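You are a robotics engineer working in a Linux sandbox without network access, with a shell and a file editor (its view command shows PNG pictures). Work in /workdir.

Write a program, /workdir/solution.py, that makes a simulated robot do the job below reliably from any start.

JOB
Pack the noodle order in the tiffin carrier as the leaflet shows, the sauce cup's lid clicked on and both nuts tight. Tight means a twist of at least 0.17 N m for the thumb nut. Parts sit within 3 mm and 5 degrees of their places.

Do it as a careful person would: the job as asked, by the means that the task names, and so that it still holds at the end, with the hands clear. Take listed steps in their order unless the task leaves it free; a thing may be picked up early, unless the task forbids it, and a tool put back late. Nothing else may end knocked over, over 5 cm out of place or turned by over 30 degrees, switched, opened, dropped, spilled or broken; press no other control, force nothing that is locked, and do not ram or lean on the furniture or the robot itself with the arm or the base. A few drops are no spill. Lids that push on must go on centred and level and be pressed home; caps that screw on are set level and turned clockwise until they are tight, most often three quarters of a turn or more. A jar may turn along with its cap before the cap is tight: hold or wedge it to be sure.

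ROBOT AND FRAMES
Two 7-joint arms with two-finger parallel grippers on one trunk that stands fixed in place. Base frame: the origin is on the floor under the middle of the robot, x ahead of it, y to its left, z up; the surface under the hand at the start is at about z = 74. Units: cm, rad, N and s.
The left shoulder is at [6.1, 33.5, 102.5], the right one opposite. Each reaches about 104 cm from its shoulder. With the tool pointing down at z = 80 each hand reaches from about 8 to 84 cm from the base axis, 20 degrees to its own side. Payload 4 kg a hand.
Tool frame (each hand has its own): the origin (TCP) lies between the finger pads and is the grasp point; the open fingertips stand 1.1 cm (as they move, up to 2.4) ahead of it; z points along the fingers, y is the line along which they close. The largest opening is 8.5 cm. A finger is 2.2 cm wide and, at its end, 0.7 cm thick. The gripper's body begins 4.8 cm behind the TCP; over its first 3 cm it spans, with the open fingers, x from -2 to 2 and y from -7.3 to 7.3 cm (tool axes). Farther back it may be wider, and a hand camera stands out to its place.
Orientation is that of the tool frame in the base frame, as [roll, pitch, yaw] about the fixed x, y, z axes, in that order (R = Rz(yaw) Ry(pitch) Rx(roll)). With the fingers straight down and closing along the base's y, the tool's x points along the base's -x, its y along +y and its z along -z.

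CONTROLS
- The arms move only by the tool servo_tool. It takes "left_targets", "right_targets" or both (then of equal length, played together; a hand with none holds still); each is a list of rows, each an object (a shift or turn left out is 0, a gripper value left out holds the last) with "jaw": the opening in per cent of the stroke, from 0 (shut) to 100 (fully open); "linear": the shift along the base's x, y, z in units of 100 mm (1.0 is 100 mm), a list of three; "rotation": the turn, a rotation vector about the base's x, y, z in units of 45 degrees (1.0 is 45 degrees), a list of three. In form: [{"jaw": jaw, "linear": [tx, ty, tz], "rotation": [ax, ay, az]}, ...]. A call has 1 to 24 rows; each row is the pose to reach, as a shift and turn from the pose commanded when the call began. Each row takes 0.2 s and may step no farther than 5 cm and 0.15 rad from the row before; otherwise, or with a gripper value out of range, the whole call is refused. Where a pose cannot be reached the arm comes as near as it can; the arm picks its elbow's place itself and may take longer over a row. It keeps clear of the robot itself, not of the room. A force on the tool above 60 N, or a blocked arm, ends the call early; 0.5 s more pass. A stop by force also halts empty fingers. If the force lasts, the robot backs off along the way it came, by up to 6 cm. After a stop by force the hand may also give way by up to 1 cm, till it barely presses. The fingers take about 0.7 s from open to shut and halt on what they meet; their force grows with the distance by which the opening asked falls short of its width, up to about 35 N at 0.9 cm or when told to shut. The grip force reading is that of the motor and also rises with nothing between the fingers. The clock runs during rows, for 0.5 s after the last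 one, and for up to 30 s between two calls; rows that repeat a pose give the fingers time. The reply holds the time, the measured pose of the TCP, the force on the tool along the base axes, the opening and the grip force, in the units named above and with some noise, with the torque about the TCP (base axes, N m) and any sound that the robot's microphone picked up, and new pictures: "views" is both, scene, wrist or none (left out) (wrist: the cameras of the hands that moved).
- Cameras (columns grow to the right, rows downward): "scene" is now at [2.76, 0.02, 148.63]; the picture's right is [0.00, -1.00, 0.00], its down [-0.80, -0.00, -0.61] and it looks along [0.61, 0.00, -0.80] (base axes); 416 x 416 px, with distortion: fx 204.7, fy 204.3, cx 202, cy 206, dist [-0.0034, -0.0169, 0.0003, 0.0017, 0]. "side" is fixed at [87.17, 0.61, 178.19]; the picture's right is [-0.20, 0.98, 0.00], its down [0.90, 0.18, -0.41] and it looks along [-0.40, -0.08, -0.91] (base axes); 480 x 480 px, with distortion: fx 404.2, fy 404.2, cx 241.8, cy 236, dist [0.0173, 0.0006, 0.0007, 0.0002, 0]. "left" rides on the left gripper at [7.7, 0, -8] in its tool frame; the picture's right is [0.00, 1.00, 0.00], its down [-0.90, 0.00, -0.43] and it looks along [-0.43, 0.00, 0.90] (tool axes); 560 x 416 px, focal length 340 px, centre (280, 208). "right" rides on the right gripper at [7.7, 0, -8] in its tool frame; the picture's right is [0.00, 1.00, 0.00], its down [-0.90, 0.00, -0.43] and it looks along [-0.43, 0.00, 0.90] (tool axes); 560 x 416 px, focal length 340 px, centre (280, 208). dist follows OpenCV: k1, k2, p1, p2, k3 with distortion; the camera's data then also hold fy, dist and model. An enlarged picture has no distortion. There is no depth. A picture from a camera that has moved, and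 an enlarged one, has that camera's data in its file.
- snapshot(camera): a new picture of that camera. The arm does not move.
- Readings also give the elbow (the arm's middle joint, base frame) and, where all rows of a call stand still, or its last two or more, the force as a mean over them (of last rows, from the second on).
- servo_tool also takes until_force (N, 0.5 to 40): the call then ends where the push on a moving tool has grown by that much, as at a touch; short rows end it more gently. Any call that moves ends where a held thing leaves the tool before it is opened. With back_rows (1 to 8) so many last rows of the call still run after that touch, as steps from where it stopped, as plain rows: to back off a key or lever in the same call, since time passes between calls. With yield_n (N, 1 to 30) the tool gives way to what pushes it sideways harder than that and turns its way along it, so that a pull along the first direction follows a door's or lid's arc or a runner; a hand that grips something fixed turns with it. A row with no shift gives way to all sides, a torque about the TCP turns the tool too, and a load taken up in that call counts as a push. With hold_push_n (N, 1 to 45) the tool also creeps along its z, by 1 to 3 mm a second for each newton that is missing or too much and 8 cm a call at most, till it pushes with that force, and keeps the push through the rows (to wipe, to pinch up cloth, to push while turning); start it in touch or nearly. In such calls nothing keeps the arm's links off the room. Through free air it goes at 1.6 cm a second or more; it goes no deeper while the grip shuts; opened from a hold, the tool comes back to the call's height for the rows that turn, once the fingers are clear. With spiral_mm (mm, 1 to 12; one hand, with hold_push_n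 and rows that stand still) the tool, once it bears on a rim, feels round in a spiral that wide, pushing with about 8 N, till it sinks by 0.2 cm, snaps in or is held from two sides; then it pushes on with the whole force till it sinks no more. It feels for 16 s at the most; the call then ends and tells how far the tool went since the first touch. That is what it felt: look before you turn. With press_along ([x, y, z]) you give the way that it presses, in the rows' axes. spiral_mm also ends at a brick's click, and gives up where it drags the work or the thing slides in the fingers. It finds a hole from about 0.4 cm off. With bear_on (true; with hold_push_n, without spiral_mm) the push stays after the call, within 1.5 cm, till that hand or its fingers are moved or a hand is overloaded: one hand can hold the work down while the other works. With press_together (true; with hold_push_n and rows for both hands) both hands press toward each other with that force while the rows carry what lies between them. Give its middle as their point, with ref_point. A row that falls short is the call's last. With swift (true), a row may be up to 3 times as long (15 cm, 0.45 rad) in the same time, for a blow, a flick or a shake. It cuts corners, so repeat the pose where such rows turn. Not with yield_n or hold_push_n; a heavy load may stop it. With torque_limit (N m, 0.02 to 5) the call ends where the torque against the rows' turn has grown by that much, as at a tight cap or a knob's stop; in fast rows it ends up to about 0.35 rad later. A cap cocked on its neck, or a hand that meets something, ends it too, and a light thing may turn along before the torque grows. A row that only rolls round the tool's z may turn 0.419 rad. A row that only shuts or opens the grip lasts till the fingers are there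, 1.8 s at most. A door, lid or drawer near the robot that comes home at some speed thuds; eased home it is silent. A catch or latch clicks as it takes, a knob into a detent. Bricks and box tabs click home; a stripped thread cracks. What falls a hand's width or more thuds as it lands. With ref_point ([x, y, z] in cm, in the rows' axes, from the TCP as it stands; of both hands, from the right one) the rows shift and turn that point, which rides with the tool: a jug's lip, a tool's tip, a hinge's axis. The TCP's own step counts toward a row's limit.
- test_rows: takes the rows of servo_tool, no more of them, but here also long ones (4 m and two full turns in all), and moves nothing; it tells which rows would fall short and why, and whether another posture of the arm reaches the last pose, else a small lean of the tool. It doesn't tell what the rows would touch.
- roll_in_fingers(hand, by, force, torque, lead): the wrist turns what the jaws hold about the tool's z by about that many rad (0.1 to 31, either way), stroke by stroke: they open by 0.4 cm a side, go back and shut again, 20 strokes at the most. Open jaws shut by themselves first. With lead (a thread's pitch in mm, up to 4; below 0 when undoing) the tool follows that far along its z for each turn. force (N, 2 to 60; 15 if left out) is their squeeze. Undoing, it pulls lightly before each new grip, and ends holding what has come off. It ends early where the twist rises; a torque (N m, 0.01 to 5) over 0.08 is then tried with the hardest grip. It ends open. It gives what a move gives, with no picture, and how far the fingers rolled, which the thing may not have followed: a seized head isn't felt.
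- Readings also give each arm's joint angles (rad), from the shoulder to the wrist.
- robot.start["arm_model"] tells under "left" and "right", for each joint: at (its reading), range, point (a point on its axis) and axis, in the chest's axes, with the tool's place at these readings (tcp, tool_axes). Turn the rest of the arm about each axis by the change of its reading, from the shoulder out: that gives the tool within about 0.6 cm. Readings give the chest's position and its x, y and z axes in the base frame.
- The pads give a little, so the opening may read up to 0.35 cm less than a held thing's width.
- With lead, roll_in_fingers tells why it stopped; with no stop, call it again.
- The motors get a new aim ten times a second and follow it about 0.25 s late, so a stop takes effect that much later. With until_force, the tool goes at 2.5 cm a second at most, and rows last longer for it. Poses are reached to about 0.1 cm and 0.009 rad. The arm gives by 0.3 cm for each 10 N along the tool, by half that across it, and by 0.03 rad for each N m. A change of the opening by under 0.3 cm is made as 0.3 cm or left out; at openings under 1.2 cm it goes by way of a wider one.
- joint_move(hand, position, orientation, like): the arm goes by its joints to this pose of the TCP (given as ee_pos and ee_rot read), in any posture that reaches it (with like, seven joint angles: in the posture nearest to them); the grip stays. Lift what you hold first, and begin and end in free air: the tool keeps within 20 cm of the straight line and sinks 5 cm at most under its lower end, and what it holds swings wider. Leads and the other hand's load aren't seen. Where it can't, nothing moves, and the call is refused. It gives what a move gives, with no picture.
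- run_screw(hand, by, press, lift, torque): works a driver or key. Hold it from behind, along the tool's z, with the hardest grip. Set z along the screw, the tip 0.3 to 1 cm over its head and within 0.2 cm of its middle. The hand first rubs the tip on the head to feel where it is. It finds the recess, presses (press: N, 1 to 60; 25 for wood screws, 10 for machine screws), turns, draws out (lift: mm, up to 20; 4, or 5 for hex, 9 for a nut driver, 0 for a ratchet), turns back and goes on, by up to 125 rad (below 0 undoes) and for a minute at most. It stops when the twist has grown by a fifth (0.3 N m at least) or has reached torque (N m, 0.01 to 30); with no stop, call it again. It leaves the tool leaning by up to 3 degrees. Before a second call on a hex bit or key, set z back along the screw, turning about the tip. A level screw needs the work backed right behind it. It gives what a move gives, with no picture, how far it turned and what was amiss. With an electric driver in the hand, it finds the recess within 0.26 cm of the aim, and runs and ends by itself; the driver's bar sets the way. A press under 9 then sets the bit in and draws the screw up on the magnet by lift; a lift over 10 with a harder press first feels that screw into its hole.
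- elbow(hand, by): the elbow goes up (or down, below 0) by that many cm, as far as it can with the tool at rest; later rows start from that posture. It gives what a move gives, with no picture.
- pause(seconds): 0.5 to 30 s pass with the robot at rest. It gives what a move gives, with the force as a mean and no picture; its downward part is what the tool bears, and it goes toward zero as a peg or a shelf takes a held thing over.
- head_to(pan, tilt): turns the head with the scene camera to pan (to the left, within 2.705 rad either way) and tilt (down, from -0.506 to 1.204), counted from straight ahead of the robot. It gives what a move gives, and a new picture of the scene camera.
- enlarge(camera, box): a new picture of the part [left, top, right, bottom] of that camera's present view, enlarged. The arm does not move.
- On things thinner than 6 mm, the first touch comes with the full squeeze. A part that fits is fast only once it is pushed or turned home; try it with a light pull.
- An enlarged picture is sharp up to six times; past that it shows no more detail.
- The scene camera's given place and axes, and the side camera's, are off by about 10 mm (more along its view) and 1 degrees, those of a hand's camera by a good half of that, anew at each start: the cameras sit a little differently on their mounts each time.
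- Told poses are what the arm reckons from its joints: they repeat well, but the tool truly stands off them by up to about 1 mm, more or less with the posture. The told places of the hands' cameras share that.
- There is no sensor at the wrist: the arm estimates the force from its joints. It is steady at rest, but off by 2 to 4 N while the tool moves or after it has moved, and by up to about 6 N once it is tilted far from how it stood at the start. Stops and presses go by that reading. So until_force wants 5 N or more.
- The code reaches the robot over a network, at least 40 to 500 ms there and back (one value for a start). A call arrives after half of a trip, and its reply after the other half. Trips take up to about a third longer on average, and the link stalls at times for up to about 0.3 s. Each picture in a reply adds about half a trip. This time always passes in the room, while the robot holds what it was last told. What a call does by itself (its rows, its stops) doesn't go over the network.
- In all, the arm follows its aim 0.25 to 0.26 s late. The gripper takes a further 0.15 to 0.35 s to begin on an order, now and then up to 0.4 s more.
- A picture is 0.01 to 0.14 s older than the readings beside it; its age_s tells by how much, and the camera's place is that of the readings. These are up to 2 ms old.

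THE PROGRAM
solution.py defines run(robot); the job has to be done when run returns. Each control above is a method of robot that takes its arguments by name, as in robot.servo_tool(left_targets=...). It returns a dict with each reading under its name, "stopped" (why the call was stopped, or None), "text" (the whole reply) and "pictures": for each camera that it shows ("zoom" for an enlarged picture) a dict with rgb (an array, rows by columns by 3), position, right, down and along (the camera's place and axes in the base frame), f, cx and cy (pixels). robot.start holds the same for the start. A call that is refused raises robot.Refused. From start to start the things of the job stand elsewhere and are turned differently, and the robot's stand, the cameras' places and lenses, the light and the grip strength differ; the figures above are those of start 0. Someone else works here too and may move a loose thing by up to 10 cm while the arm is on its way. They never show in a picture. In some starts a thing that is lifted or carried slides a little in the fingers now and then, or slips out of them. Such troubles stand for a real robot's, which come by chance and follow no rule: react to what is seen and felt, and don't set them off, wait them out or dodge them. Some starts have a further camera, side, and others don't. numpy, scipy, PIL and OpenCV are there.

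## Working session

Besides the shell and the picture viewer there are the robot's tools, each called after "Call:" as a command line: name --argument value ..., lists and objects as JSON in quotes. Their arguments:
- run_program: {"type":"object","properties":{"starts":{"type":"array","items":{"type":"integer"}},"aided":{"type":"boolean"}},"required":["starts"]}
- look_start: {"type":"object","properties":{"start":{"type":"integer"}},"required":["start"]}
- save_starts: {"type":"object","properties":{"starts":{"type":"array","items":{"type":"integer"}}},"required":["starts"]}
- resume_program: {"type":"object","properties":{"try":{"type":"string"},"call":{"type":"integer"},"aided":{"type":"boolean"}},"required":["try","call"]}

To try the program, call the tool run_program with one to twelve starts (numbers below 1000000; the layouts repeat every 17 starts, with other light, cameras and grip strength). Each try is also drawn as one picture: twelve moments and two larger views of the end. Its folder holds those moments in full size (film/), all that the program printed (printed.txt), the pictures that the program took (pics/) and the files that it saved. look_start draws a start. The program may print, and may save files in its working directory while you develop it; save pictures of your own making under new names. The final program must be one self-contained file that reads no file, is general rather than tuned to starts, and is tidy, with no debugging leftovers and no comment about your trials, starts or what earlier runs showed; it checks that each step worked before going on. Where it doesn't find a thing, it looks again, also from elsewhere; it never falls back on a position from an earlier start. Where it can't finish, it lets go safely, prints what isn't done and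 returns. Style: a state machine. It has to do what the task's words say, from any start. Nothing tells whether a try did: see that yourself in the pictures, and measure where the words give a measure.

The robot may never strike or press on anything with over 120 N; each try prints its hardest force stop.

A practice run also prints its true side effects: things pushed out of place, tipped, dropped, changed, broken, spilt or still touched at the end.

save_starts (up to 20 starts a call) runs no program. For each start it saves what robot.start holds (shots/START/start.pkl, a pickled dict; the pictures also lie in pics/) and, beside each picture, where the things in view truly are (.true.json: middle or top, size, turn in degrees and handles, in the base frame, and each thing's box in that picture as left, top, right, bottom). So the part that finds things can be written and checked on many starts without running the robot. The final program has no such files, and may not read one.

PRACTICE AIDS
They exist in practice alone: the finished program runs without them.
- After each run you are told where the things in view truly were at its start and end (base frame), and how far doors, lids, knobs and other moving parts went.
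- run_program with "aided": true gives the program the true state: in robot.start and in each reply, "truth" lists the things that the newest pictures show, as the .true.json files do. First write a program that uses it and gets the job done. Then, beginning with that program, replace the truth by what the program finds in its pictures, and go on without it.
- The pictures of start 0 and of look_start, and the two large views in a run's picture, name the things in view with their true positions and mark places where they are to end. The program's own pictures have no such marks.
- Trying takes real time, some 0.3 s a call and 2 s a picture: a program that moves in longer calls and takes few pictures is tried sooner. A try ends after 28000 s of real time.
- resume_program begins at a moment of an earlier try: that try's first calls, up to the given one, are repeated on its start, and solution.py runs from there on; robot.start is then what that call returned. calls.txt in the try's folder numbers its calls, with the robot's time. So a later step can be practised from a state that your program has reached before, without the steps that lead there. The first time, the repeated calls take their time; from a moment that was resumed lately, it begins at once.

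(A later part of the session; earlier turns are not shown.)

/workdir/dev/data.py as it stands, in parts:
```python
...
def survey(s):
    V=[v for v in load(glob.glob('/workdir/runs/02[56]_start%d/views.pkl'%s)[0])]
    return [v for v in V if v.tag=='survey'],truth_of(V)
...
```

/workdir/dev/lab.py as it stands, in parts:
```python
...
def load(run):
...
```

```bash
cd /workdir; cat dev/src/40_parts.py dev/src/50_find.py
```

```text
# ---------------------------------------------------------------- the parts
#
# Each part has its origin in the middle of its underside, z up and x along its length.

TABLE = 74.0
TABLETOP = np.array([(x, y, TABLE) for x in np.arange(40, 86, 1.5) for y in np.arange(-48, 42, 1.5)])
ROD_X, ROD_RADIUS, ROD_TOP = 6.8, 0.29, 19.3
BASE_TOP = 0.83
TIN_RADIUS, TIN_TOP, TIN_FLOOR, TIN_PITCH, EAR_TOP = 5.43, 5.2, 0.7, 4.8, 4.18
BALL_RADIUS, BALL_PITCH = 1.33, 2.54
CUP_TOP, CAP_TOP, NUT_TOP, NEST_TOP = 2.82, 1.0, 1.37, 2.95
BAR_TOP, GRIP_AXIS = 2.1, 6.22
BOARD_TOP = 0.8

# Colours as View.tone gives them, and by how much they vary.
COLOURS = {
    'green': ((-0.24, -0.17, -0.33), (0.15, 0.13, 0.45)),
    'yellow': ((0.16, -0.50, -0.25), (0.08, 0.25, 0.35)),
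    'red': ((0.48, -0.04, -0.75), (0.27, 0.09, 0.40)),
    'wood': ((0.26, -0.16, -0.40), (0.11, 0.10, 0.35)),
    'meat': ((0.12, -0.13, 0.00), (0.05, 0.06, 0.40)),
    'noodle': ((0.20, -0.65, 0.00), (0.08, 0.20, 0.45)),
    'sauce': ((0.68, -0.26, -0.40), (0.30, 0.26, 0.40)),
    'orange': ((0.41, -0.47, 0.10), (0.15, 0.30, 0.30)),
    'cream': ((0.02, -0.09, 0.47), (0.07, 0.08, 0.20)),
    'white': ((0.02, -0.04, 0.42), (0.06, 0.06, 0.25)),
    'black': ((0.00, 0.00, -0.60), (0.05, 0.06, 0.42)),
    'paper': ((0.05, -0.09, 0.00), (0.03, 0.04, 0.30)),
}


def rim_outline(eye):
    return np.vstack([flank(ring((0, 0, 5.05), 5.28, 72, s), s * 0.147, eye) for s in SIDES])


def ear_outline(eye):
    ears = np.vstack([e for s in SIDES for e in (ring((s * ROD_X, 0, EAR_TOP), 0.425, 20),
                                                 tab(s, 5.9, 7.9, 1.1, EAR_TOP, 0.25, 8, eye))])
    return ears[~behind_drum(ears[:, :3], eye, 5.5, 5.3)]


def tin_outline(eye):
    return np.vstack([rim_outline(eye), ear_outline(eye)])


def rod_outline(eye, side, low, high, count):
    rod = line((side * ROD_X, 0, low), (side * ROD_X, 0, high), count)
    return np.vstack([flank(rod, s * ROD_RADIUS, eye) for s in SIDES])


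def base_outline(eye):
    return np.vstack([ring((0, 0, BASE_TOP), 5.58, 48)] + [tab(s, 5.7, 8.08, 1.27, 0.78, 0.7, 5, eye) for s in SIDES])


def frame_outline(eye):
    return np.vstack([base_outline(eye)] + [rod_outline(eye, s, 1.5, 19, 16) for s in SIDES])


def handle_outline(eye):
    bar = np.vstack([e for s in SIDES for e in (ring((s * ROD_X, 0, BAR_TOP), 0.38, 16),
                                                tab(s, 3.6, 8.0, 1.19, BAR_TOP, 0.25, 10, eye))])
    bar = bar[~behind_rod(bar[:, :3], eye, (-3, 0, GRIP_AXIS), (3, 0, GRIP_AXIS), 0.85)]
    grip = line((-2, 0, GRIP_AXIS), (2, 0, GRIP_AXIS), 14)
    return np.vstack([bar] + [flank(grip, s * 0.78, eye) for s in SIDES])


def lid_outline(eye):
    return np.vstack([lathe([(5.4, 0.57), (5.4, 0.8)], 80, eye), lathe([(1.03, 1.15), (1.03, 2.26)], 24, eye, 1)])


def cup_outline(eye):
    wall = lathe([(2.05, 0), (2.4, 2.7)], 32, eye)
    return np.vstack([ring((0, 0, CUP_TOP), 2.45, 48, -1), ring((0, 0, CUP_TOP), 2.31, 48, 1), wall[wall[:, 2] < 1]])


def cap_outline(eye):
    return lathe([(2.75, 0), (2.75, 0.85), (2.68, CAP_TOP)], 60, eye)


def nut_outline(eye):
    return np.vstack([lathe([(1.2, 0), (1.2, 1.27), (1.1, NUT_TOP)], 40, eye, 1), ring((0, 0, NUT_TOP), 0.34, 10, 1)])


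def skewer_outline(eye):
    balls = []
    for k in (-1, 0, 1):
        edges = ring((0, 0, 0), BALL_RADIUS, 36)
        centre = vec(k * BALL_PITCH, 0, BALL_RADIUS)
        facing = turned(lean_between(UP, unit(eye - centre)))
        edges = np.c_[edges[:, :3] @ facing.T + centre, edges[:, 3:6] @ facing.T, edges[:, 6]]
        for other in {-1, 0, 1} - {k}:
            centre = vec(other * BALL_PITCH, 0, BALL_RADIUS)
            edges = edges[~behind_rod(edges[:, :3], eye, centre, centre, 1.1 * BALL_RADIUS)]
        balls.append(edges)
    return np.vstack(balls)


def nest_outline(eye):
    return lathe(oval(2.68, NEST_TOP), 48, eye)


def board_outline(eye):
    return np.vstack([tab(s, 0, 10, 4.25, BOARD_TOP, 0, 12, -UP) for s in SIDES])


def leaflet_face(across, up):
    return vec(-9.65 + 13.4 * up, 21 * across, 26.5 * up)


def leaflet_outline(eye):
    corners = [leaflet_face(*corner) for corner in ((-1, 0.5), (-1, 0), (1, 0), (1, 0.5))]
    return np.vstack([line(a, b, 16) for a, b in zip(corners, corners[1:])])


def leaflet_skin():
    face = [leaflet_face(across, up) for across in np.linspace(-1, 1, 31) for up in np.linspace(0, 1, 22)]
    ends = [leaflet_face(s, up) + vec(back, 0, 0) for s in SIDES for up in np.linspace(0, 1, 22)
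            for back in np.arange(1.5, 19.3 * (1 - up) + 1, 1.5)]
    return np.array(face + ends)


def disc(radius, z, x=0.0):
    return np.vstack([ring((x, 0, z), radius * share, count)[:, :3] for share, count in ((0.4, 3), (1, 7))])


class Shape:
    """What is known beforehand of a kind of part.

    Its patches tell where it has which colour, the first of them in its middle; one without is spotted
    by a ring. Its slack tells how far it may lie off level, where it can lie on the board.
    """

    def __init__(self, outline, hull, patches=(), cue=None, yaws=(0.0,), slack=(0, 0, 0), skin=None):
        self.outline, self.hull, self.patches, self.cue, self.yaws = outline, np.array(hull), patches, cue, yaws
        self.round = len(yaws) == 1
        self.slack = vec(0.4, 0.4, *slack, 0 if self.round else 0.07)
        self.skin = skin_of(self.hull) if skin is None else skin
        self.radius = float(np.linalg.norm(self.skin[:, :2], axis=1).max())
        self.height = float(self.skin[:, 2].max())


HALF_TURN = np.arange(20) * math.pi / 20
FRAME = Shape(frame_outline, [puck(5.58, 0, BASE_TOP), block((-8.1, -1.3, 0), (8.1, 1.3, 0.8))]
              + [puck(0.3, 0, ROD_TOP, s * ROD_X) for s in SIDES], cue=ring((0, 0, 0.6), 5.58, 24), yaws=HALF_TURN)
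TIN = Shape(tin_outline, [puck(TIN_RADIUS, 0, TIN_TOP), block((-7.9, -1.1, 3.9), (7.9, 1.1, EAR_TOP))],
            cue=ring((0, 0, 5.05), 5.28, 24), yaws=HALF_TURN,
            skin=np.vstack([ring((0, 0, z), r, 40)[:, :3] for r, z in ((5.13, 5.1), (5.43, 5.1), (5.3, 3), (5.3, 1))]
                           + [tab(s, 5.4, 7.9, 1.1, EAR_TOP, 0, 3, -UP)[:, :3] for s in SIDES]))
SKEWER = Shape(skewer_outline, [block((-3.7, -1.3, 0), (3.7, 1.3, 2.6)), block((-4.6, -0.2, 1.1), (4.6, 0.2, 1.5))],
               [(np.vstack([disc(0.7, BALL_RADIUS, k * BALL_PITCH) for k in (-1, 0, 1)]), 'meat')],
               yaws=HALF_TURN, slack=(0.4, 0, 0.15))
NEST = Shape(nest_outline, [puck(2.65, 0, NEST_TOP)], [(disc(1.7, 2.0), 'noodle')], slack=(0.4, 0, 0))
CUP = Shape(cup_outline, [puck(2.46, 0, CUP_TOP)], [(disc(1.2, 2.2), 'sauce')])
CAP = Shape(cap_outline, [puck(2.75, 0, CAP_TOP)], [(disc(1.9, 0.8), 'orange')])
LID = Shape(lid_outline, [puck(5.43, 0, 0.9), puck(1.0, 0, 2.4)],
            [(disc(0.45, 1.9), 'black'), (ring((0, 0, 0.8), 4.2, 12)[:, :3], 'cream')])
HANDLE = Shape(handle_outline, [block((-8, -1.2, 0), (8, 1.2, BAR_TOP)), block((-3.3, -0.8, BAR_TOP), (3.3, 0.8, 7.0))],
               [(line((-2, 0, GRIP_AXIS), (2, 0, GRIP_AXIS), 8)[:, :3], 'wood')], yaws=HALF_TURN)
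NUT = Shape(nut_outline, [puck(1.2, 0, NUT_TOP)], [(disc(0.7, 0.8), 'black')])
BOARD = Shape(board_outline, [block((-10, -4.25, 0), (10, 4.25, BOARD_TOP))],
              [(np.vstack([disc(3, BOARD_TOP, x) for x in (-6, 0, 6)]), 'white')], yaws=HALF_TURN)
LEAFLET = Shape(leaflet_outline, [block((-9.65, -21, 0), (25, 21, 26.5))],
                [(np.array([leaflet_face(a, up) for a in np.linspace(-0.95, 0.95, 10) for up in (0.03, 0.2)]), 'paper')],
                yaws=np.arange(-7, 8) * rad(4), skin=leaflet_skin())


class Part:
    """A thing on the table and where it was last seen."""

    def __init__(self, name, shape, pose=None):
        self.name, self.shape, self.pose = name, shape, pose
        self.packed = False

    def points(self):
        return self.pose(self.shape.skin)


# ---------------------------------------------------------------- finding things

CONVINCING = 0.3         # the least evidence on which a thing counts as seen


def worth_trying(shape, views, cells):
    """At which of these places on the table the views show the shape's ring, or the colour of its middle."""
    if shape.cue is not None:
        jobs = [(lambda eye: shape.cue, view) for view in views]
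        score = evidence(jobs, upright((0, 0, 0)), np.c_[cells, 0 * cells], 0.4)
        return score > max(0.15, 0.4 * score.max())
    spots, colour = shape.patches[0]
    likeness, shown = sum(view.sample(view.likeness(colour), view.project(cells + spots.mean(0))[:, None])[:, 0]
                          for view in views).T
    return likeness > 0.3 * shown + 0.1


def candidates(shape, views, low, high, count):
    """The poses between two corners of the table in which the views bear the shape out best, with their evidence."""
    spacing = max(0.6, shape.radius / 12)
    xs, ys = (np.arange(a, b, spacing) for a, b in zip(low[:2], high[:2]))
    cells = np.array([(x, y, TABLE) for x in xs for y in ys])
    kept = np.ones(len(cells), bool) if shape is LEAFLET else worth_trying(shape, views, cells)
    if not kept.any():
        return []
    sketch = shape.outline(vec(0.1, 0.1, 60))
    sketch = sketch[::math.ceil(len(sketch) / 45)]
    jobs, steps = [(lambda eye: sketch, view) for view in views], np.c_[cells, 0 * cells][kept]
    scores = np.zeros((len(shape.yaws), len(cells)))
    scores[:, kept] = [evidence(jobs, upright((0, 0, 0), yaw), steps, 0.75 * spacing, patches=shape.patches)
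                       for yaw in shape.yaws]
    score = scores.max(0).reshape(len(xs), len(ys))
    peaks = np.flatnonzero((score == cv2.dilate(score, np.ones((7, 7)))) & (score > max(0.02, 0.25 * score.max())))
    found = []
    for peak in sorted(peaks, key=lambda k: -score.flat[k])[:count]:
        pose = upright(cells[peak], shape.yaws[scores[:, peak].argmax()])
        jobs = [(shape.outline, view) for view in views]
        found.append(search(jobs, pose, shape.slack, (0.4, 0.3, 0.25, 0.2), pose, shape.patches, 120))
    return sorted(found, key=lambda entry: -entry[1])


def wall_colours(pose, views):
    """How much of each tin's colour the outer wall of a tin at this pose shows."""
    votes = {colour: 0.0 for colour in ('green', 'yellow', 'red')}
    wall = np.vstack([ring((0, 0, z), 5.28, 36)[:, :3] for z in (1.5, 2.5, 3.5)])
    for view in views:
        facing = (unit(pose.inv()(view.camera.p) - wall)[:, :2] * wall[:, :2]).sum(1) / 5.28
        for colour in votes:
            likeness = view.sample(view.likeness(colour), view.project(pose(wall))[None])[0, :, 0]
            votes[colour] += float(likeness @ np.maximum(facing - 0.15, 0))
    return votes


def overlap(one, other):
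    """Whether two parts would stand in each other."""
    if BOARD in (one.shape, other.shape):
        return False
    return any(gap(a.shape.hull, a.pose, b.pose(b.shape.hull[:1, :3])) < 0 or gap(a.shape.hull, a.pose, b.points()) < -0.7
               for a, b in ((one, other), (other, one)))


def identify(parts, views, others, low, high):
    """Gives each of these parts of one shape the pose at which the views show it, clear of the others."""
    shape, found = parts[0].shape, []
    for pose, score in candidates(shape, views, low, high, 4 + len(parts)):
        twin = Part('', shape, pose)
        clash = any(overlap(twin, part) for part in others + found)
        dbg('   candidate', parts[0].name, pose, '%.2f' % score, 'clash' * clash)  #D
        if score > CONVINCING and not clash and len(found) < len(parts) + 2 * (shape is TIN):
            found.append(twin)
    for part in parts:
        if shape is TIN:
            votes = [wall_colours(twin.pose, views) for twin in found]
            dbg('   votes', votes)  #D
            matches = [twin for twin, vote in zip(found, votes)
                       if part.name.startswith(max(vote, key=vote.get)) and max(vote.values()) > 0.3]
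        else:
            matches = found
        part.pose = matches[0].pose if matches else None
        if matches:
            found.remove(matches[0])
```

```bash
cd /workdir; cat dev/src/60_plan.py; echo ------; cat dev/t_mech.py; echo ------; cat dev/t_data.py; echo -----; cat dev/lab.py dev/data.py dev/d1.py dev/lg.sh
```

```text
# ---------------------------------------------------------------- room to move

def gripper_hull(opening):
    """The gripper with its camera and the wrist, as blocks in tool axes."""
    half, tip = opening / 2, tips_ahead(opening)
    hull = [block((-2.0, -7.4, -10), (2.0, 7.4, -4.8)), puck(3.9, -22, -9.8), puck(4.8, -36, -22),
            block((-5.4, -1.6, -12.2), (-3.0, 1.6, -8.1)), block((6.2, -1.25, -11.6), (9.8, 1.25, -8.0)),
            block((3.5, -0.6, -12.6), (7.0, 0.6, -10)), block((0, -4.5, -17.2), (7.9, 4.5, -14.1))]
    for s in SIDES:
        for depth, outer, back, front in ((1.1, 0.7, 0.7, 0), (1.1, 1.35, 4.2, 0.7), (1.45, 2.9, 5.0, 4.15),
                                          (1.45, min(4.2, 7.4 - half), 7.3, 4.8)):
            hull.append(block((-depth, s * half, tip - back), (depth, s * (half + outer), tip - front)))
    return np.array(hull)


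def gap(hull, pose, points):
    """The least distance from the points to the hull at this pose."""
    local = pose.inv()(points)
    local = local[(abs(local[:, :2]) < 14).all(1) & (local[:, 2] < (hull[:, 2] + hull[:, 5]).max() + 4)]
    if not len(local):
        return 4.0
    beyond = abs(local[:, None] - hull[:, :3]) - hull[:, 3:6]
    corner = beyond[..., :2] + hull[:, 6:]
    across = np.linalg.norm(np.maximum(corner, 0), axis=-1) + np.minimum(corner.max(-1), 0) - hull[:, 6]
    outside = np.hypot(np.maximum(across, 0), np.maximum(beyond[..., 2], 0))
    return min(4.0, float((outside + np.minimum(np.maximum(across, beyond[..., 2]), 0)).min()))


class Clearance:
    """Tells how near a hand, with what it carries, comes to the things on the table."""

    def __init__(self, points, opening, load=None, held=None):
        self.points, self.hull, self.load, self.held = points, gripper_hull(opening), load, held

    def __call__(self, pose):
        least = gap(self.hull, pose, self.points)
        if self.load is not None:
            least = min(least, gap(self.load.hull, pose @ self.held, self.points))
        return least


def route(arm, goal, clearance):
    """Corner poses that lead the hand to the goal, well clear of things and within reach."""
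    start = arm.pose
    wanted = min(1.5, clearance(start) - 0.15, clearance(goal) - 0.15)
    least_margin = min(0.5, arm.margin(start) - 0.3, arm.margin(goal) - 0.3)
    low = max(start.p[2], goal.p[2])

    def drawn_in(pose, height, by):
        return pose.at_height(height).moved(-by * heading(bearing(pose.p - arm.shoulder)))

    def works(goals):
        rows = arm.path(goals, 2.0, 0.15, True)
        return (all(arm.stretch(row) > least_margin for row in rows)
                and all(clearance(row) > wanted for row in rows[::-1]))

    options = [[start.at_height(low), goal.at_height(low), goal]]
    for height in np.arange(low + 3, max(low + 4, TABLE + 38), 3):
        options.append([start.at_height(height), goal.at_height(height), goal])
    for height, by, first, last in itertools.product((low, low + 6, TABLE + 30, TABLE + 36), (10, 20), (0, 6), (0, 6)):
        if height >= low:
            options.append([start.up(first), drawn_in(start, max(height, start.p[2] + first), by),
                            drawn_in(goal, max(height, goal.p[2] + last), by), goal.up(last), goal])
    for goals in options:
        if works(goals):
            return goals
    raise Setback('the %s arm has no free way' % arm.side)


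def viewpoints(arm, target, distance, clearance, pitches=(0.0, 0.25, 0.5)):
    """Poses from which the camera sees the target in the middle of its picture, the handiest first."""
    poses = []
    for pitch, yaw in itertools.product(pitches, ALL_ROUND):
        axes = rz(yaw) @ DOWN @ turned([0, -pitch, 0])
        pose = Pose(target - axes @ CAMERA(vec(0, 0, distance)), axes)
        if arm.margin(pose) > 1.5 and clearance(pose) > 2.5:
            poses.append((abs(arm.wound_yaw(pose) - arm.yaw_now()) + 8 * pitch + norm(pose.p - arm.pose.p) / 30, pose))
    return [pose for _, pose in sorted(poses, key=lambda entry: entry[0])]
------


NAMES={'tiffin frame':FRAME,'green tin':TIN,'yellow tin':TIN,'red tin':TIN,'meatball skewer':SKEWER,'noodle nest':NEST,'chilli sauce cup':CUP,'tiffin lid':LID,'carrying handle':HANDLE,'cup lid':CAP,'thumb nut':NUT,'serving board':BOARD}
def backed(pose,d): return pose.moved(-d*pose.R[:,2])
class Cell:
    def __init__(s,robot):
        s.robot=robot;s.arms={k:Arm(robot,k) for k in('left','right')};s.P={}
        s.learn(robot.start['truth'])
    def learn(s,truth):
        for t in truth or []:
            if t['name'] in NAMES:
                n=t['name']
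                if n=='thumb nut':
                    old=[k for k,p in s.P.items() if k.startswith('nut') and norm(p.pose.p[:2]-t['centre'][:2])<2]
                    if old or 'nut1' in s.P: continue
                    n='nut1' if 'nut0' in s.P else 'nut0'
                sh=NAMES[t['name']];p=s.P.setdefault(n,Part(n,sh))
                if not p.packed: p.pose=upright([*t['centre'][:2],max(74,t['centre'][2]-sh.height/2) if sh in(SKEWER,NEST) else 74],rad(t['yaw']))
    def truth(s,*names):
        for t in _TRUTH.get('now') or []:
            if t['name'] in names: dbg('   TRUTH',t['name'],t['centre'],t['yaw'],t['tilt'],t['foot_top_z'])
    def pts(s,*without): return np.vstack([p.pose(p.shape.skin) for p in s.P.values() if p not in without])
    def park(s,A):
        A.move(*route(A,tool_pose([40,A.sign*40,108],A.yaw_now() if A.margin(tool_pose([40,A.sign*40,108],A.yaw_now()))>2 else math.pi),Clearance(s.pts(),8.5)),jaw=8.6);A.raise_elbow()
    def use(s,side):
        for B in s.arms.values():
            if B.side!=side and abs(B.pose.p[1])<35: s.park(B)
        return s.arms[side]
    def calibrate(s,A,part):
        _TAG[0]='pads'
        o=[A.enlarge(vec(130,326),220),A.enlarge(vec(430,326),220)]
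        A.grip(0,6);sh=A.enlarge(vec(280,297),180);A.grip(8.6,6)
        A.mount,jobs,share=mount_from_pads(sh,o);dbg('pads',A.mount.p-CAMERA.p,rotvec_of(A.mount.R@CAMERA.R.T)*1000,share)
        _TAG[0]='calib';views=[];c=Clearance(s.pts(),8.5)
        for k,d in enumerate((22,30,22,30)):
            vs=viewpoints(A,part.pose.p+5*UP,d,c)
            v=vs[0] if not k else min(vs,key=lambda q:abs(wrap(yaw_and_lean(q)[0]-y0-(0,1,2,3)[k]*sg*1.2))+2*norm(yaw_and_lean(q)[1]))
            if not k: y0=A.wound_yaw(v);sg=1 if y0<math.pi else -1
            A.move(*route(A,v,c),rest=1);views.append(A.zoom(part.pose(part.shape.skin)))
        A.mount,part.pose,share=refined_mount(A.mount,jobs,tin_outline,part.pose,views);dbg('mount',A.mount.p-CAMERA.p,rotvec_of(A.mount.R@CAMERA.R.T)*1000,share,part.pose)
    def takes(s,A,part,ok=lambda g:g.pitch==0):
        out=[];pts=s.pts(part)
        for g in filter(ok,part.shape.grips):
            q=part.pose@g.pose;m=min(A.margin(q),A.margin(backed(q,8)))
            if m>.8:
                c=Clearance(pts,g.opening);r=min(c(backed(q,d)) for d in(0,4))
                if r>.4: out.append((min(m,4)+2*min(r,2)-.3*abs(A.wound_yaw(q)-A.yaw_now()),g))
        return [g for _,g in sorted(out,key=lambda e:-e[0])]
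    def pick(s,A,part,g,squeeze=0,slack=(1,1,.1,0,0,.15)):
        for k in range(3):
            _TAG[0]=part.name
            A.move(*route(A,backed(part.pose@g.pose,9),Clearance(s.pts(),8.5)),jaw=8.6,rest=1);A.raise_elbow()
            v=A.zoom(part.pose(part.shape.skin),20);s.truth(part.name)
            sl=slack if part.shape.period else slack[:5]+(0,)
            pose,share=fit([(part.shape.outline,v)],part.pose,sl,[.6,.4,.25,.15,.08,.05]);dbg('fit',part.name,part.pose,pose,share);part.pose=pose
            q=pose@g.pose;up=part.pose.p[2]+part.shape.height+.8+tips_ahead(g.opening)-q.p[2]
            A.move(q.up(up),jaw=g.opening,rest=3)
            v=A.zoom(part.pose(part.shape.skin),20)
            pose,share=fit([(part.shape.outline,v)],part.pose,sl,[.3,.15,.08,.05]);dbg('late fit',pose,share)
            if share>.4 and norm(pose.p-part.pose.p)<.6: break
            A.move(q.up(9));A.snapshot();s.learn([t for t in _TRUTH['now'] if t['name']==part.name])
        part.pose=pose;q=pose@g.pose
        r=A.play(A.path([q],1,.1,False)+[q],until_force=8)
        A.grip(squeeze,6)
        held=A.pose.inv()@part.pose
        if part.shape is TIN:
            sy=np.sign(held.p[1]);held=Pose([0,sy*5.16,held.p[2]],turned([sy*.007,0,0])@held.R)
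        A.move(A.pose.up(4),step=1,rest=1)
        return s.inhand(A,part,held)
    def setin(s,side,part,z,squeeze,release,ok=lambda g:True,theta=None,touch=0,tcp=None):
        A=s.use(side);F=s.P['tiffin frame'];best=None
        for g in s.takes(A,part,lambda g:g.pitch==0 and ok(g))[:4]:
            yaws=EITHER_WAY if theta is None else [k*rad(theta)+f-g.yaw for k in SIDES for f in EITHER_WAY]
            for y in yaws:
                m=min(A.margin(F.pose@upright([0,0,22],y)@g.pose),4)
                if best is None or m>best[0]+.5: best=(m,g,y)
        m,g,y=best;dbg('plan',part.name,m)
        held=s.pick(A,part,g,squeeze)
        if part.shape is not SKEWER: held=Pose(held.p,g.pose.inv().R)
        at=lambda h:F.pose@upright([0,0,h],y)@held.inv()
        A.move(*route(A,at(20.5),Clearance(s.pts(part),g.width,part.shape,held)),rest=1)
        goal=at(z)
        if tcp: goal=goal.at_height(74+tcp)
        A.move(goal.up(3.5),step=2,rest=1,wind=False);_TAG[0]='over '+part.name;A.snapshot();A.still()
        goal=Pose(goal.p,A.pose.R).up(-touch)
        A.play(A.path([goal],.5,.1,False)+[goal]*2,until_force=6);dbg('bottom at',(A.pose@held).p[2]-74);A.snapshot();s.truth(part.name)
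        A.grip(release,5);part.packed=True;part.pose=F.pose@upright([0,0,z],y)
        A.move(A.pose.up(4),step=1,rest=1,wind=False);A.snapshot();s.truth(part.name)
        if part.shape is CAP:
            A.grip(0,5);top=Pose(F.pose([0,0,z+CAP_TOP+2.44]),A.pose.R)
            A.move(top.up(.6),step=1,rest=1,wind=False)
            for f in (8,8,8):
                A.play(A.path([A.pose.up(-1.6)],.2,.1,False),until_force=f);A.still();A.snapshot();s.truth(part.name,'chilli sauce cup')
        A.move(A.pose.at_height(max(A.pose.p[2],97)),rest=1,wind=False);A.snapshot();s.truth(part.name,'tiffin frame')
    def inhand(s,A,part,held):
        _TAG[0]='held '+part.name
        v=A.snapshot() if part.shape in(TIN,HANDLE,LID,FRAME,SKEWER) else A.zoom(A.pose(held(part.shape.skin)),15);s.truth(part.name)
        pose,share=fit([(part.shape.outline,v)],A.pose@held,[.03,.02,.03,.003,.005,.006] if part.shape is TIN else [.3,.05,.2,.03,.03,.01] if part.shape is HANDLE else [.3,.1,.1,.02,.02,.05],[.1,.05,.03] if part.shape is TIN else [.3,.2,.1,.05,.03],A.pose)
        h=A.pose.inv()@pose;dbg('held',share,pose,'shift',h.p-held.p,rotvec_of(h.R@held.R.T)*1000)
        return h
    def rods(s,A,q):
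        F=s.P['tiffin frame'];_TAG[0]='rods'
        A.move(*route(A,q,Clearance(s.pts(),8.5)),jaw=8.6,rest=1)
        v=A.snapshot();vs=[v]+[A.zoom(F.pose([[k*ROD_X,0,19.3],[k*ROD_X,0,16]]),20) for k in SIDES];s.truth('tiffin frame')
        pose,share=fit([(lambda e:rod_outline(e,13,17.8),v) for v in vs],F.pose,[1,1,0,0,0,.1],[.4,.3,.2,.1,.05,.03]);dbg('rods',F.pose,pose,share);F.pose=pose
    def thread(s,side,part,z,ear):
        A=s.use(side);F=s.P['tiffin frame'];best=None
        for g in s.takes(A,part,lambda g:g.pitch==0 and abs(wrap(g.yaw,math.pi))<.01):
            for flip in EITHER_WAY:
                q=F.pose@upright([0,0,ROD_TOP-ear+4],flip)@g.pose
                m=min(A.margin(q),6)
                if best is None or m>best[0]+.5: best=(m,g,flip,q)
        m,g,flip,q=best;dbg('plan',part.name,m)
        s.rods(A,q)
        held=s.pick(A,part,g)
        at=lambda h:F.pose@upright([0,0,h],flip)@held.inv()
        A.move(*route(A,at(ROD_TOP-ear+4),Clearance(s.pts(part),1,part.shape,held)),rest=1)
        held=s.inhand(A,part,held)
        near=min(SIDES,key=lambda k:norm(F.pose([k*ROD_X,0,19])-(A.pose@CAMERA).p))
        _TAG[0]='tip';A.zoom(F.pose([[near*ROD_X,0,19.3],[near*ROD_X,0,19.3+4]]),20)
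        A.move(at(ROD_TOP-ear+2),step=1,rest=1,wind=False)
        def down(h,**k):
            want=F.pose@upright([0,0,h],flip);now=A.pose@held;hole=vec(0,0,ear)
            q=A.pose.moved(want(hole)-now(hole));dbg('  off',(want.inv()@now).p,rotvec_of(want.R.T@now.R)*1000)
            n=math.ceil(norm(q.p-A.pose.p)/1);rows=[Pose([*q.p[:2],zz],q.R) for zz in np.linspace(A.pose.p[2],q.p[2],n+1)[1:]]
            return A.play(rows+rows[-1:]*2,**k)
        down(ROD_TOP-ear+.8);_TAG[0]='tip';A.zoom(F.pose([[near*ROD_X,0,19.3]]),40)
        down(ROD_TOP-ear-1.0,until_force=6);_TAG[0]='tip';A.zoom(F.pose([[near*ROD_X,0,19.3]]),40)
        s.inhand(A,part,held)
        r=down(z-(.1 if part.shape is TIN else 1),until_force=6);dbg('seat at',(A.pose@held).p[2]-74);A.still()
        s.inhand(A,part,held);part.pose=F.pose@upright([0,0,z],flip);part.packed=True
        A.grip(g.opening,4);A.move(A.pose.at_height(max(A.pose.p[2]+6,98)),rest=1);_TAG[0]='after';A.snapshot();s.truth(part.name,'tiffin frame')
        return A
def run(robot):
    C=Cell(robot);P=C.P
    for A in C.arms.values(): A.move(A.pose.at_height(108));C.park(A)
    C.calibrate(C.use('right'),P['yellow tin']);C.learn(_TRUTH['now'])
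    C.calibrate(C.use('left'),P['green tin'])
    A=C.thread('left',P['green tin'],BASE_TOP,EAR_TOP)
    Z=lambda k:BASE_TOP+k*TIN_PITCH
    C.setin('left',P['meatball skewer'],Z(0)+.7,2.2,3.3,tcp=5.4)
    C.thread('right',P['yellow tin'],Z(1),EAR_TOP)
    C.setin('right',P['noodle nest'],Z(1)+.7,4.9,6.1,theta=45,touch=.0)
    C.thread('left',P['red tin'],Z(2),EAR_TOP)
    C.setin('right',P['chilli sauce cup'],Z(2)+.7,4.5,5.9,theta=30,touch=.1)
    C.setin('right',P['cup lid'],Z(2)+.7+2.2,5.2,6.3,theta=30,touch=.1)
    C.setin('right',P['tiffin lid'],Z(3),0,4,theta=30,touch=.6)
    C.thread('left',P['carrying handle'],Z(3)+.8,BAR_TOP)
    A=C.use('right');F=P['tiffin frame'].pose
    dbg('STATE',{k:(A.mount.p.round(4).tolist(),rotvec_of(A.mount.R).round(5).tolist()) for k,A in C.arms.items()},F)
    k=min(SIDES,key=lambda k:F([k,0,0])[1]);q=max((F@tool_pose([k*ROD_X,0,24],y) for y in EITHER_WAY),key=A.margin)
    A.move(*route(A,q,Clearance(C.pts(),8.5)),jaw=8.6,rest=1);_TAG[0]='nut';A.snapshot();A.zoom(F([[k*ROD_X,0,19]]),40)
    part=P['nut0'];held=C.pick(A,part,C.takes(A,part)[0])
    held=Pose(held.p,DOWN);at=lambda h:Pose(F([k*ROD_X,0,h])-q.R@held.p,q.R)
    A.move(*route(A,at(22),Clearance(C.pts(part),2.4,NUT,held)),rest=1);A.snapshot();A.zoom(F([[k*ROD_X,0,19],[k*ROD_X,0,23]]),30)
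    A.move(at(20),step=1,rest=1);A.zoom(F([[k*ROD_X,0,19],[k*ROD_X,0,21]]),30);dbg('HELD',held.p,F([k*ROD_X,0,0]))
------

NAMES={'tiffin frame':FRAME,'green tin':TIN,'yellow tin':TIN,'red tin':TIN,'meatball skewer':SKEWER,'noodle nest':NEST,'chilli sauce cup':CUP,'tiffin lid':LID,'carrying handle':HANDLE,'cup lid':CAP,'thumb nut':NUT,'serving board':BOARD}
SURVEY={'left':((40,38,-45),(63,38,-35),(58,14,-40),(38,14,-55)),'right':((40,-46,45),(65,-46,30),(62,-22,45),(38,-22,55))}
def run(robot):
    arms={s:Arm(robot,s) for s in('left','right')}
    for A in arms.values(): A.move(A.pose.at_height(106),tool_pose([40,A.sign*42,106],A.sign*-rad(45)))
    for A in arms.values():
        A.read(arms['right'].reply);A.raise_elbow()
        _TAG[0]='pads'
        o=[A.enlarge(vec(130,326),220),A.enlarge(vec(430,326),220)]
        A.grip(0,6);sh=A.enlarge(vec(280,297),180);A.grip(8.6,6)
        A.mount,jobs,share=mount_from_pads(sh,o);dbg('pads',share)
        _TAG[0]='survey'
        for x,y,yaw in SURVEY[A.side]:
            A.move(tool_pose([x,y,106],rad(yaw)),rest=1);A.snapshot()
        A.move(tool_pose([40,A.sign*42,106],A.sign*-rad(45)))
-----
# offline access to the sources: from lab import *
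import glob,pickle,os,sys
_src=''.join(open(f).read() for f in sorted(glob.glob('/workdir/dev/src/*.py')) if '05_debug' not in f)
QUIET=[False]
def dbg(*a):
    if not QUIET[0]: print(*a)
_TAG=['']
open('/tmp/all_src.py','w').write(_src)
exec(compile(_src,'/tmp/all_src.py','exec'))
np.set_printoptions(precision=3,suppress=True,linewidth=170)
def load(run):
    path=glob.glob('/workdir/runs/%s*/views.pkl'%run)[0] if not os.path.exists(run) else run
    out=[]
    with open(path,'rb') as f:
        while True:
            try: d=pickle.load(f)
            except EOFError: break
            v=View(dict(rgb=cv2.imdecode(d['png'],1),f=d['f'],cx=d['c'][0]+.5,cy=d['c'][1]+.5),Pose(*d['tool']),Pose(*d['mount']) if 'mount' in d else CAMERA,None if d['tag']=='pads' else d['opening'])
            v.call,v.tag,v.side,v.truth=d['call'],d['tag'],d['side'],d['truth'];out.append(v)
    return out
def overlay(view,items,sc=1,own=False,gamma=1):
    im=cv2.resize(view.rgb[...,::-1].copy(),None,fx=sc,fy=sc,interpolation=cv2.INTER_CUBIC)
    if gamma!=1: im=(255*(im/255.)**gamma).astype('uint8')
    if own: im[cv2.resize(view.clear,None,fx=sc,fy=sc)<.5,2]=110
    for outline,pose in items:
        t=Trace(outline,pose,view,.05)
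        for p,pol in zip(t.pixels,t.polarity):
            cv2.circle(im,tuple((((p+.5)*sc-.5)*16).astype(int)),14,{0:(255,0,255),1:(0,255,0),-1:(255,255,0)}[int(pol)],-1,cv2.LINE_AA,4)
    cv2.putText(im,'%s %s'%(getattr(view,'call',''),getattr(view,'tag','')),(3,14),0,.45,(0,255,255),1)
    return im
def sheet(ims,cols=3,out='/workdir/pics/m.png',sc=1):
    ims=list(ims);h=max(i.shape[0] for i in ims);w=max(i.shape[1] for i in ims)
    M=np.zeros((-(-len(ims)//cols)*h,cols*w,3),np.uint8)
    for k,i in enumerate(ims): M[k//cols*h:k//cols*h+i.shape[0],k%cols*w:k%cols*w+i.shape[1]]=i
    cv2.imwrite(out,cv2.resize(M,None,fx=sc,fy=sc,interpolation=cv2.INTER_AREA))
from lab import *
NAMES={'tiffin frame':FRAME,'green tin':TIN,'yellow tin':TIN,'red tin':TIN,'meatball skewer':SKEWER,'noodle nest':NEST,'chilli sauce cup':CUP,'tiffin lid':LID,'carrying handle':HANDLE,'cup lid':CAP,'thumb nut':NUT,'serving board':BOARD}
def truth_of(views):
    T={}
    for v in views:
        for t in v.truth or []:
            n=t['name']
            if n=='thumb nut':
                n='thumb nut' if 'thumb nut' not in T or norm(vec(*T['thumb nut']['centre'])-t['centre'])<1 else 'thumb nut 2'
            T.setdefault(n,t)
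    return T
def survey(s):
    V=[v for v in load(glob.glob('/workdir/runs/02[56]_start%d/views.pkl'%s)[0])]
    return [v for v in V if v.tag=='survey'],truth_of(V)
def tpose(t): return upright([*t['centre'][:2],t['foot_top_z'][0]],rad(t['yaw']))
from data import *
import lab,time
L=[]
lab.dbg=lambda *a:L.append(a)
ORDER=[['tiffin lid'],['green tin','yellow tin','red tin'],['tiffin frame'],None,['carrying handle'],['chilli sauce cup'],['cup lid'],['noodle nest'],['meatball skewer'],['thumb nut','thumb nut 2'],['serving board']]
for s in map(int,sys.argv[1:]):
    V,T=survey(s);t0=time.time();known=[];txt=''
    for names in ORDER:
        if names is None:
            p,sc=candidates(LEAFLET,V,(70,-35),(110,30),1)[0];known.append(Part('leaflet',LEAFLET,p))
            if 'leaflet' in T: t=T['leaflet'];txt+=' leaf %.2f d%.1f %.0f |'%(sc,norm(p.p[:2]-t['centre'][:2]),math.degrees(p.yaw)-t['yaw']-90)
            continue
        P=[Part(n,NAMES[n.replace(' 2','')]) for n in names];L.clear()
        identify(P,V,known,(28,-60),(98,52));C=[a for a in L if 'cand' in a[0]]
        txt+=' '+names[0][-4:]
        for p in P:
            if p.pose is None: txt+=' MISSING';continue
            t=min([T[n] for n in (names if 'nut' in p.name else [p.name])],key=lambda t:norm(p.pose.p[:2]-t['centre'][:2]));d=norm(p.pose.p[:2]-t['centre'][:2])
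            e=0 if p.shape.round else abs(math.degrees(wrap(p.pose.yaw-rad(t['yaw']),math.pi)))
            txt+=' '+[a[3][1:] for a in C if a[2] is p.pose][0]+(' BAD(%.1f,%.0f)'%(d,e) if d>.7 or e>4 else '');known.append(p)
        rest=[a[3][1:] for a in C if not a[4] and all(a[2] is not p.pose for p in P)]
        txt+='/'+(rest[0] if rest and P[0].shape is not BOARD else '')
    print(s,txt,'%.0fs'%(time.time()-t0),flush=True)
#!/bin/bash
# lg.sh run from to [grep]
awk -v a=$2 -v b=$3 '$1>=a && $1<=b' /workdir/runs/$1*/log.txt | sed -E 's/q467.*sw [-0-9]*//; s/([0-9]\.[0-9]{3})[0-9]+/\1/g; s/ +/ /g; s/\[ /[/g; s/ \]/]/g' | grep -E "${4:-.}" | cut -c1-${W:-230}
```

```bash
cd /workdir; ls runs | tail -30; grep -n "class Grip" -A60 dev/src_old/40_parts.py
```

```text
012_start2
013_start1
014_start1
015_start1
016_start1
017_start1
018_start1
019_start1
020_start1
021_start1
022_start1
023_start1
024_start1
025_start17
025_start18
025_start19
025_start20
025_start21
025_start22
025_start23
025_start24
025_start25
026_start26
026_start27
026_start28
026_start29
026_start30
026_start31
026_start32
026_start33
111:class Grip:
112-    """A way to take a part: the tool's pose in the part's axes, the part's width there and the room to leave."""
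113-
114-    def __init__(self, point, tips, yaw, width, room, pitch=0.0):
115-        axes = rz(yaw) @ DOWN @ turned([0, pitch, 0])
116-        sunk = tips_ahead(width) * math.cos(pitch) + 1.1 * abs(math.sin(pitch)) if pitch else tips_ahead(width)
117-        back = (point[2] - tips - sunk) / math.cos(pitch)
118-        self.pose = Pose(vec(*point) + axes[:, 2] * back, axes)
119-        self.width, self.opening, self.yaw, self.pitch = width, min(STROKE, width + 2 * room), yaw, pitch
120-
121-
122-class Shape:
123-    """What is known beforehand of a kind of part."""
124-
125-    def __init__(self, outline, hull, period, grips=(), skin=None):
126-        self.outline, self.hull, self.period, self.grips = outline, np.array(hull), period, grips
127-        self.skin = skin_of(self.hull) if skin is None else skin
128-        self.radius = float(np.linalg.norm(self.skin[:, :2], axis=1).max())
129-        self.height = float(self.skin[:, 2].max())
130-
131-
132-ALL_ROUND = np.arange(24) * TURN / 24
133-EITHER_WAY = (0.0, math.pi)
134-PITCHES = (0.0, 0.35, -0.35, 0.7, -0.7)
135-
136-
137-def round_grips(height, tips, width, room):
138-    return [Grip((0, 0, height), tips, yaw, width, room, pitch) for pitch in PITCHES for yaw in ALL_ROUND]
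139-
140-
141-FRAME = Shape(frame_outline,
142-              [puck(5.58, 0, BASE_TOP), block((-8.1, -1.3, 0), (8.1, 1.3, 0.8))]
143-              + [puck(0.3, 0, ROD_TOP, s * ROD_X) for s in SIDES], math.pi,
144-              [Grip((s * ROD_X, 0, 16.5), 14.8, yaw, 0.58, 1.5, pitch)
145-               for pitch in PITCHES[:3] for s in SIDES for yaw in ALL_ROUND[::2]])
146-TIN = Shape(tin_outline, [puck(TIN_RADIUS, 0, TIN_TOP), block((-7.9, -1.1, 4.0), (7.9, 1.1, EAR_TOP))], math.pi,
147-            [Grip(5.2 * heading(s * math.pi / 2 + off) + 3.8 * UP, 2.0, off + flip, 0.2, 1.2, pitch)
148-             for pitch in PITCHES for off in (0.0, 0.45, -0.45, 0.9, -0.9) for s in SIDES for flip in EITHER_WAY],
149-            np.vstack([ring((0, 0, z), radius, 40)[:, :3] for radius, z in ((5.13, 5.1), (5.43, 5.1), (5.3, 3), (5.3, 1))]
150-                      + [plate_end(s, 5.4, 7.9, 1.1, EAR_TOP, 3)[:, :3] for s in SIDES]))
151-SKEWER = Shape(skewer_outline, [block((-4.6, -1.3, 0), (4.6, 1.3, 2.6))], math.pi,
152-               [Grip((0, 0, BALL_RADIUS), 0.85, flip + s * 0.32, 2.5, 1.0, pitch)
153-                for pitch in PITCHES for flip in EITHER_WAY for s in SIDES])
154-NEST = Shape(nest_outline, [puck(2.65, 0, NEST_TOP)], 0, round_grips(1.8, 1.0, 5.2, 1.0))
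155-CUP = Shape(cup_outline, [puck(2.46, 0, CUP_TOP)], 0, round_grips(2.4, 1.1, 4.9, 1.0))
156-CAP = Shape(cap_outline, [puck(2.75, 0, CAP_TOP)], 0, round_grips(0.6, 0.2, 5.5, 1.0))
157-LID = Shape(lid_outline, [puck(5.43, 0, 0.9), puck(0.9, 0, 2.4)], 0, round_grips(1.8, 1.15, 1.8, 1.2))
158-HANDLE = Shape(handle_outline, [block((-8, -1.2, 0), (8, 1.2, BAR_TOP)), block((-3.3, -0.8, BAR_TOP), (3.3, 0.8, 7.0))],
159-               math.pi, [Grip((0, 0, GRIP_AXIS), 4.4, flip, 1.56, 1.3, pitch) for pitch in PITCHES for flip in EITHER_WAY])
160-NUT = Shape(nut_outline, [puck(1.2, 0, NUT_TOP)], 0, round_grips(0.85, 0.3, 2.4, 1.1))
161-BOARD = Shape(board_outline, [block((-10, -4.25, 0), (10, 4.25, BOARD_TOP))], math.pi)
162-
163-
164-class Part:
165-    """A thing on the table and where it was last seen."""
166-
167-    def __init__(self, name, shape):
168-        self.name, self.shape = name, shape
169-        self.pose = None
170-        self.packed = False
```

View /workdir/start0/pics/000_scene.png

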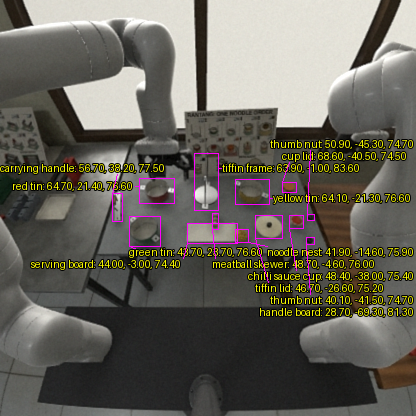

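```bash
cd /workdir/dev; cat > lay.py <<'E'
from data import *
import json
L={}
for s in range(17,34):
    V,T=survey(s)
    L[s%17]=T
pickle.dump(L,open('layouts.pkl','wb'))
E
python3 lay.py; cat > lay2.py <<'E'
import pickle
L=pickle.load(open('layouts.pkl','rb'))
N=['tiffin frame','green tin','yellow tin','red tin','carrying handle','meatball skewer','noodle nest','serving board','chilli sauce cup','cup lid','tiffin lid','thumb nut','thumb nut 2','leaflet']
print('  ',' '.join('%-12s'%n[-10:] for n in N))
for s,T in sorted(L.items()):
    print('%2d'%s,' '.join('%-12s'%(('%.0f,%.0f'%tuple(T[n]['centre'][:2])+(',%.0f'%((T[n]['yaw']+90)%180-90) if N.index(n) in(0,1,2,3,4,5,7) else ',%.0f'%T[n]['yaw'] if n=='leaflet' else '')) if n in T else '-') for n in N))
print(set(n for T in L.values() for n in T))
print(L[0]['tiffin frame'],L[0]['leaflet'])
E
python3 lay2.py; ls ../shots | head -30; cat ../runs/026_start33/printed.txt | head
```

```text
   ffin frame   green tin    yellow tin   red tin      ing handle   all skewer   oodle nest   ving board    sauce cup   cup lid      tiffin lid   thumb nut    humb nut 2   leaflet     
 0 64,-1,-5     44,24,50     64,-21,57    65,21,82     57,38,13     49,-5,-5     42,-15       44,-3,-90    48,-38       69,-40       47,-27       40,-42       51,-45       86,-13,-87  
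 1 62,-5,87     44,29,67     60,-26,-78   62,15,-64    65,34,31     37,12,-79    51,-6        46,1,86      52,-41       75,-34       44,-25       76,-42       68,-38       88,-2,-88   
 2 74,-11,-19   55,17,7      74,-29,89    72,8,-81     65,36,45     48,-23,89    55,-13       55,-3,74     60,-49       72,-42       58,-28       83,-50       57,-38       -           
 3 63,-4,62     45,26,5      67,-25,84    65,17,74     59,36,77     47,9,13      38,-3        44,0,89      46,-37       54,-41       52,-22       40,-36       64,-42       85,7,-88    
 4 63,-0,-89    47,26,-72    63,-21,87    65,19,82     67,36,-4     47,7,28      46,-8        42,-2,-86    43,-37       73,-42       45,-25       58,-37       69,-35       83,-6,-89   
 5 66,-4,13     53,22,-89    70,-26,-80   70,19,-66    57,40,-45    46,3,9       50,-11       50,-1,83     49,-38       90,-32       54,-25       56,-41       68,-38       92,-2,-86   
 6 59,-3,61     46,26,84     63,-24,-90   62,17,-88    66,31,-21    38,3,-55     44,-11       44,-3,-88    47,-40       56,-37       47,-23       79,-38       65,-38       83,-5,-96   
 7 61,-3,5      44,24,66     63,-24,59    63,16,-71    68,33,-33    40,-0,24     42,-10       43,-4,81     49,-35       60,-41       46,-22       70,-40       79,-41       85,-9,-88   
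 8 63,4,-3      46,17,89     65,-24,-86   68,27,-55    49,35,-80    37,-5,79     56,-9        44,-3,-90    40,-42       64,-40       44,-22       55,-19       50,-34       87,-8,-97   
 9 60,2,-72     47,21,23     65,-26,-79   66,26,77     50,38,-44    41,3,-24     41,-32       45,-1,85     52,-35       81,-30       45,-19       75,-40       58,-14       86,-1,-95   
10 68,-4,74     50,19,-89    67,-24,-87   69,17,77     54,33,18     44,4,41      48,-10       48,-2,-90    45,-43       64,-42       52,-22       83,-39       57,-32       91,-11,-80  
11 60,-2,25     49,21,-31    60,-24,78    74,28,17     54,42,-39    45,-10,-83   37,-12       42,-3,-90    43,-41       57,-39       44,-26       50,-40       77,-28       86,-4,-87   
12 65,-11,20    51,12,31     67,-29,87    69,12,84     83,26,7      48,-11,-7    58,-42       49,-8,86     69,-46       48,-45       50,-31       83,-48       86,-39       90,-8,-86   
13 58,-6,87     44,22,-80    77,-36,44    61,17,7      62,34,-86    43,-4,-44    41,-13       42,-2,84     71,-16       61,-21       46,-31       48,-42       72,-3        87,-2,-83   
14 61,-8,80     48,19,82     62,-28,-13   68,30,-1     36,-1,-90    47,-1,-9     65,8         44,-3,-90    41,-41       50,-40       44,-26       65,-38       78,-42       84,0,-94    
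15 62,-7,11     47,18,-24    62,-24,-85   66,11,-87    52,33,15     41,2,-21     42,-11       45,-4,-83    61,-40       73,-40       47,-24       73,-22       79,-27       88,-2,-90   
16 68,-1,-77    49,20,79     69,-19,13    66,21,-70    58,35,16     44,-2,-80    54,-5        52,-4,89     48,-41       60,-35       52,-22       62,-43       70,-35       93,-1,-78   
{'thumb nut 2', 'leaflet', 'slotted stand', 'tiffin frame', 'green tin', 'handle board', 'tiffin lid', 'thumb nut', 'red tin', 'table number', 'chilli sauce bottle', 'meatball skewer', 'noodle nest', 'noodle tray', 'cup lid', 'tomato sauce bottle', 'serving board', 'gear guard', 'yellow tin', 'chilli sauce cup', 'carrying handle'}
{'name': 'tiffin frame', 'centre': [63.9, -1.0, 83.6], 'size': [16.2, 11.2, 19.3], 'yaw': -5.0, 'tilt': 0, 'foot_top_z': [74.0, 93.3]} {'name': 'leaflet', 'centre': [86.2, -12.7, 87.3], 'size': [42.0, 19.3, 26.5], 'yaw': -87.0, 'tilt': 0, 'foot_top_z': [74.0, 100.5]}
0
1
10
11
12
13
14
15
16
2
3
4
5
6
7
8
9
```

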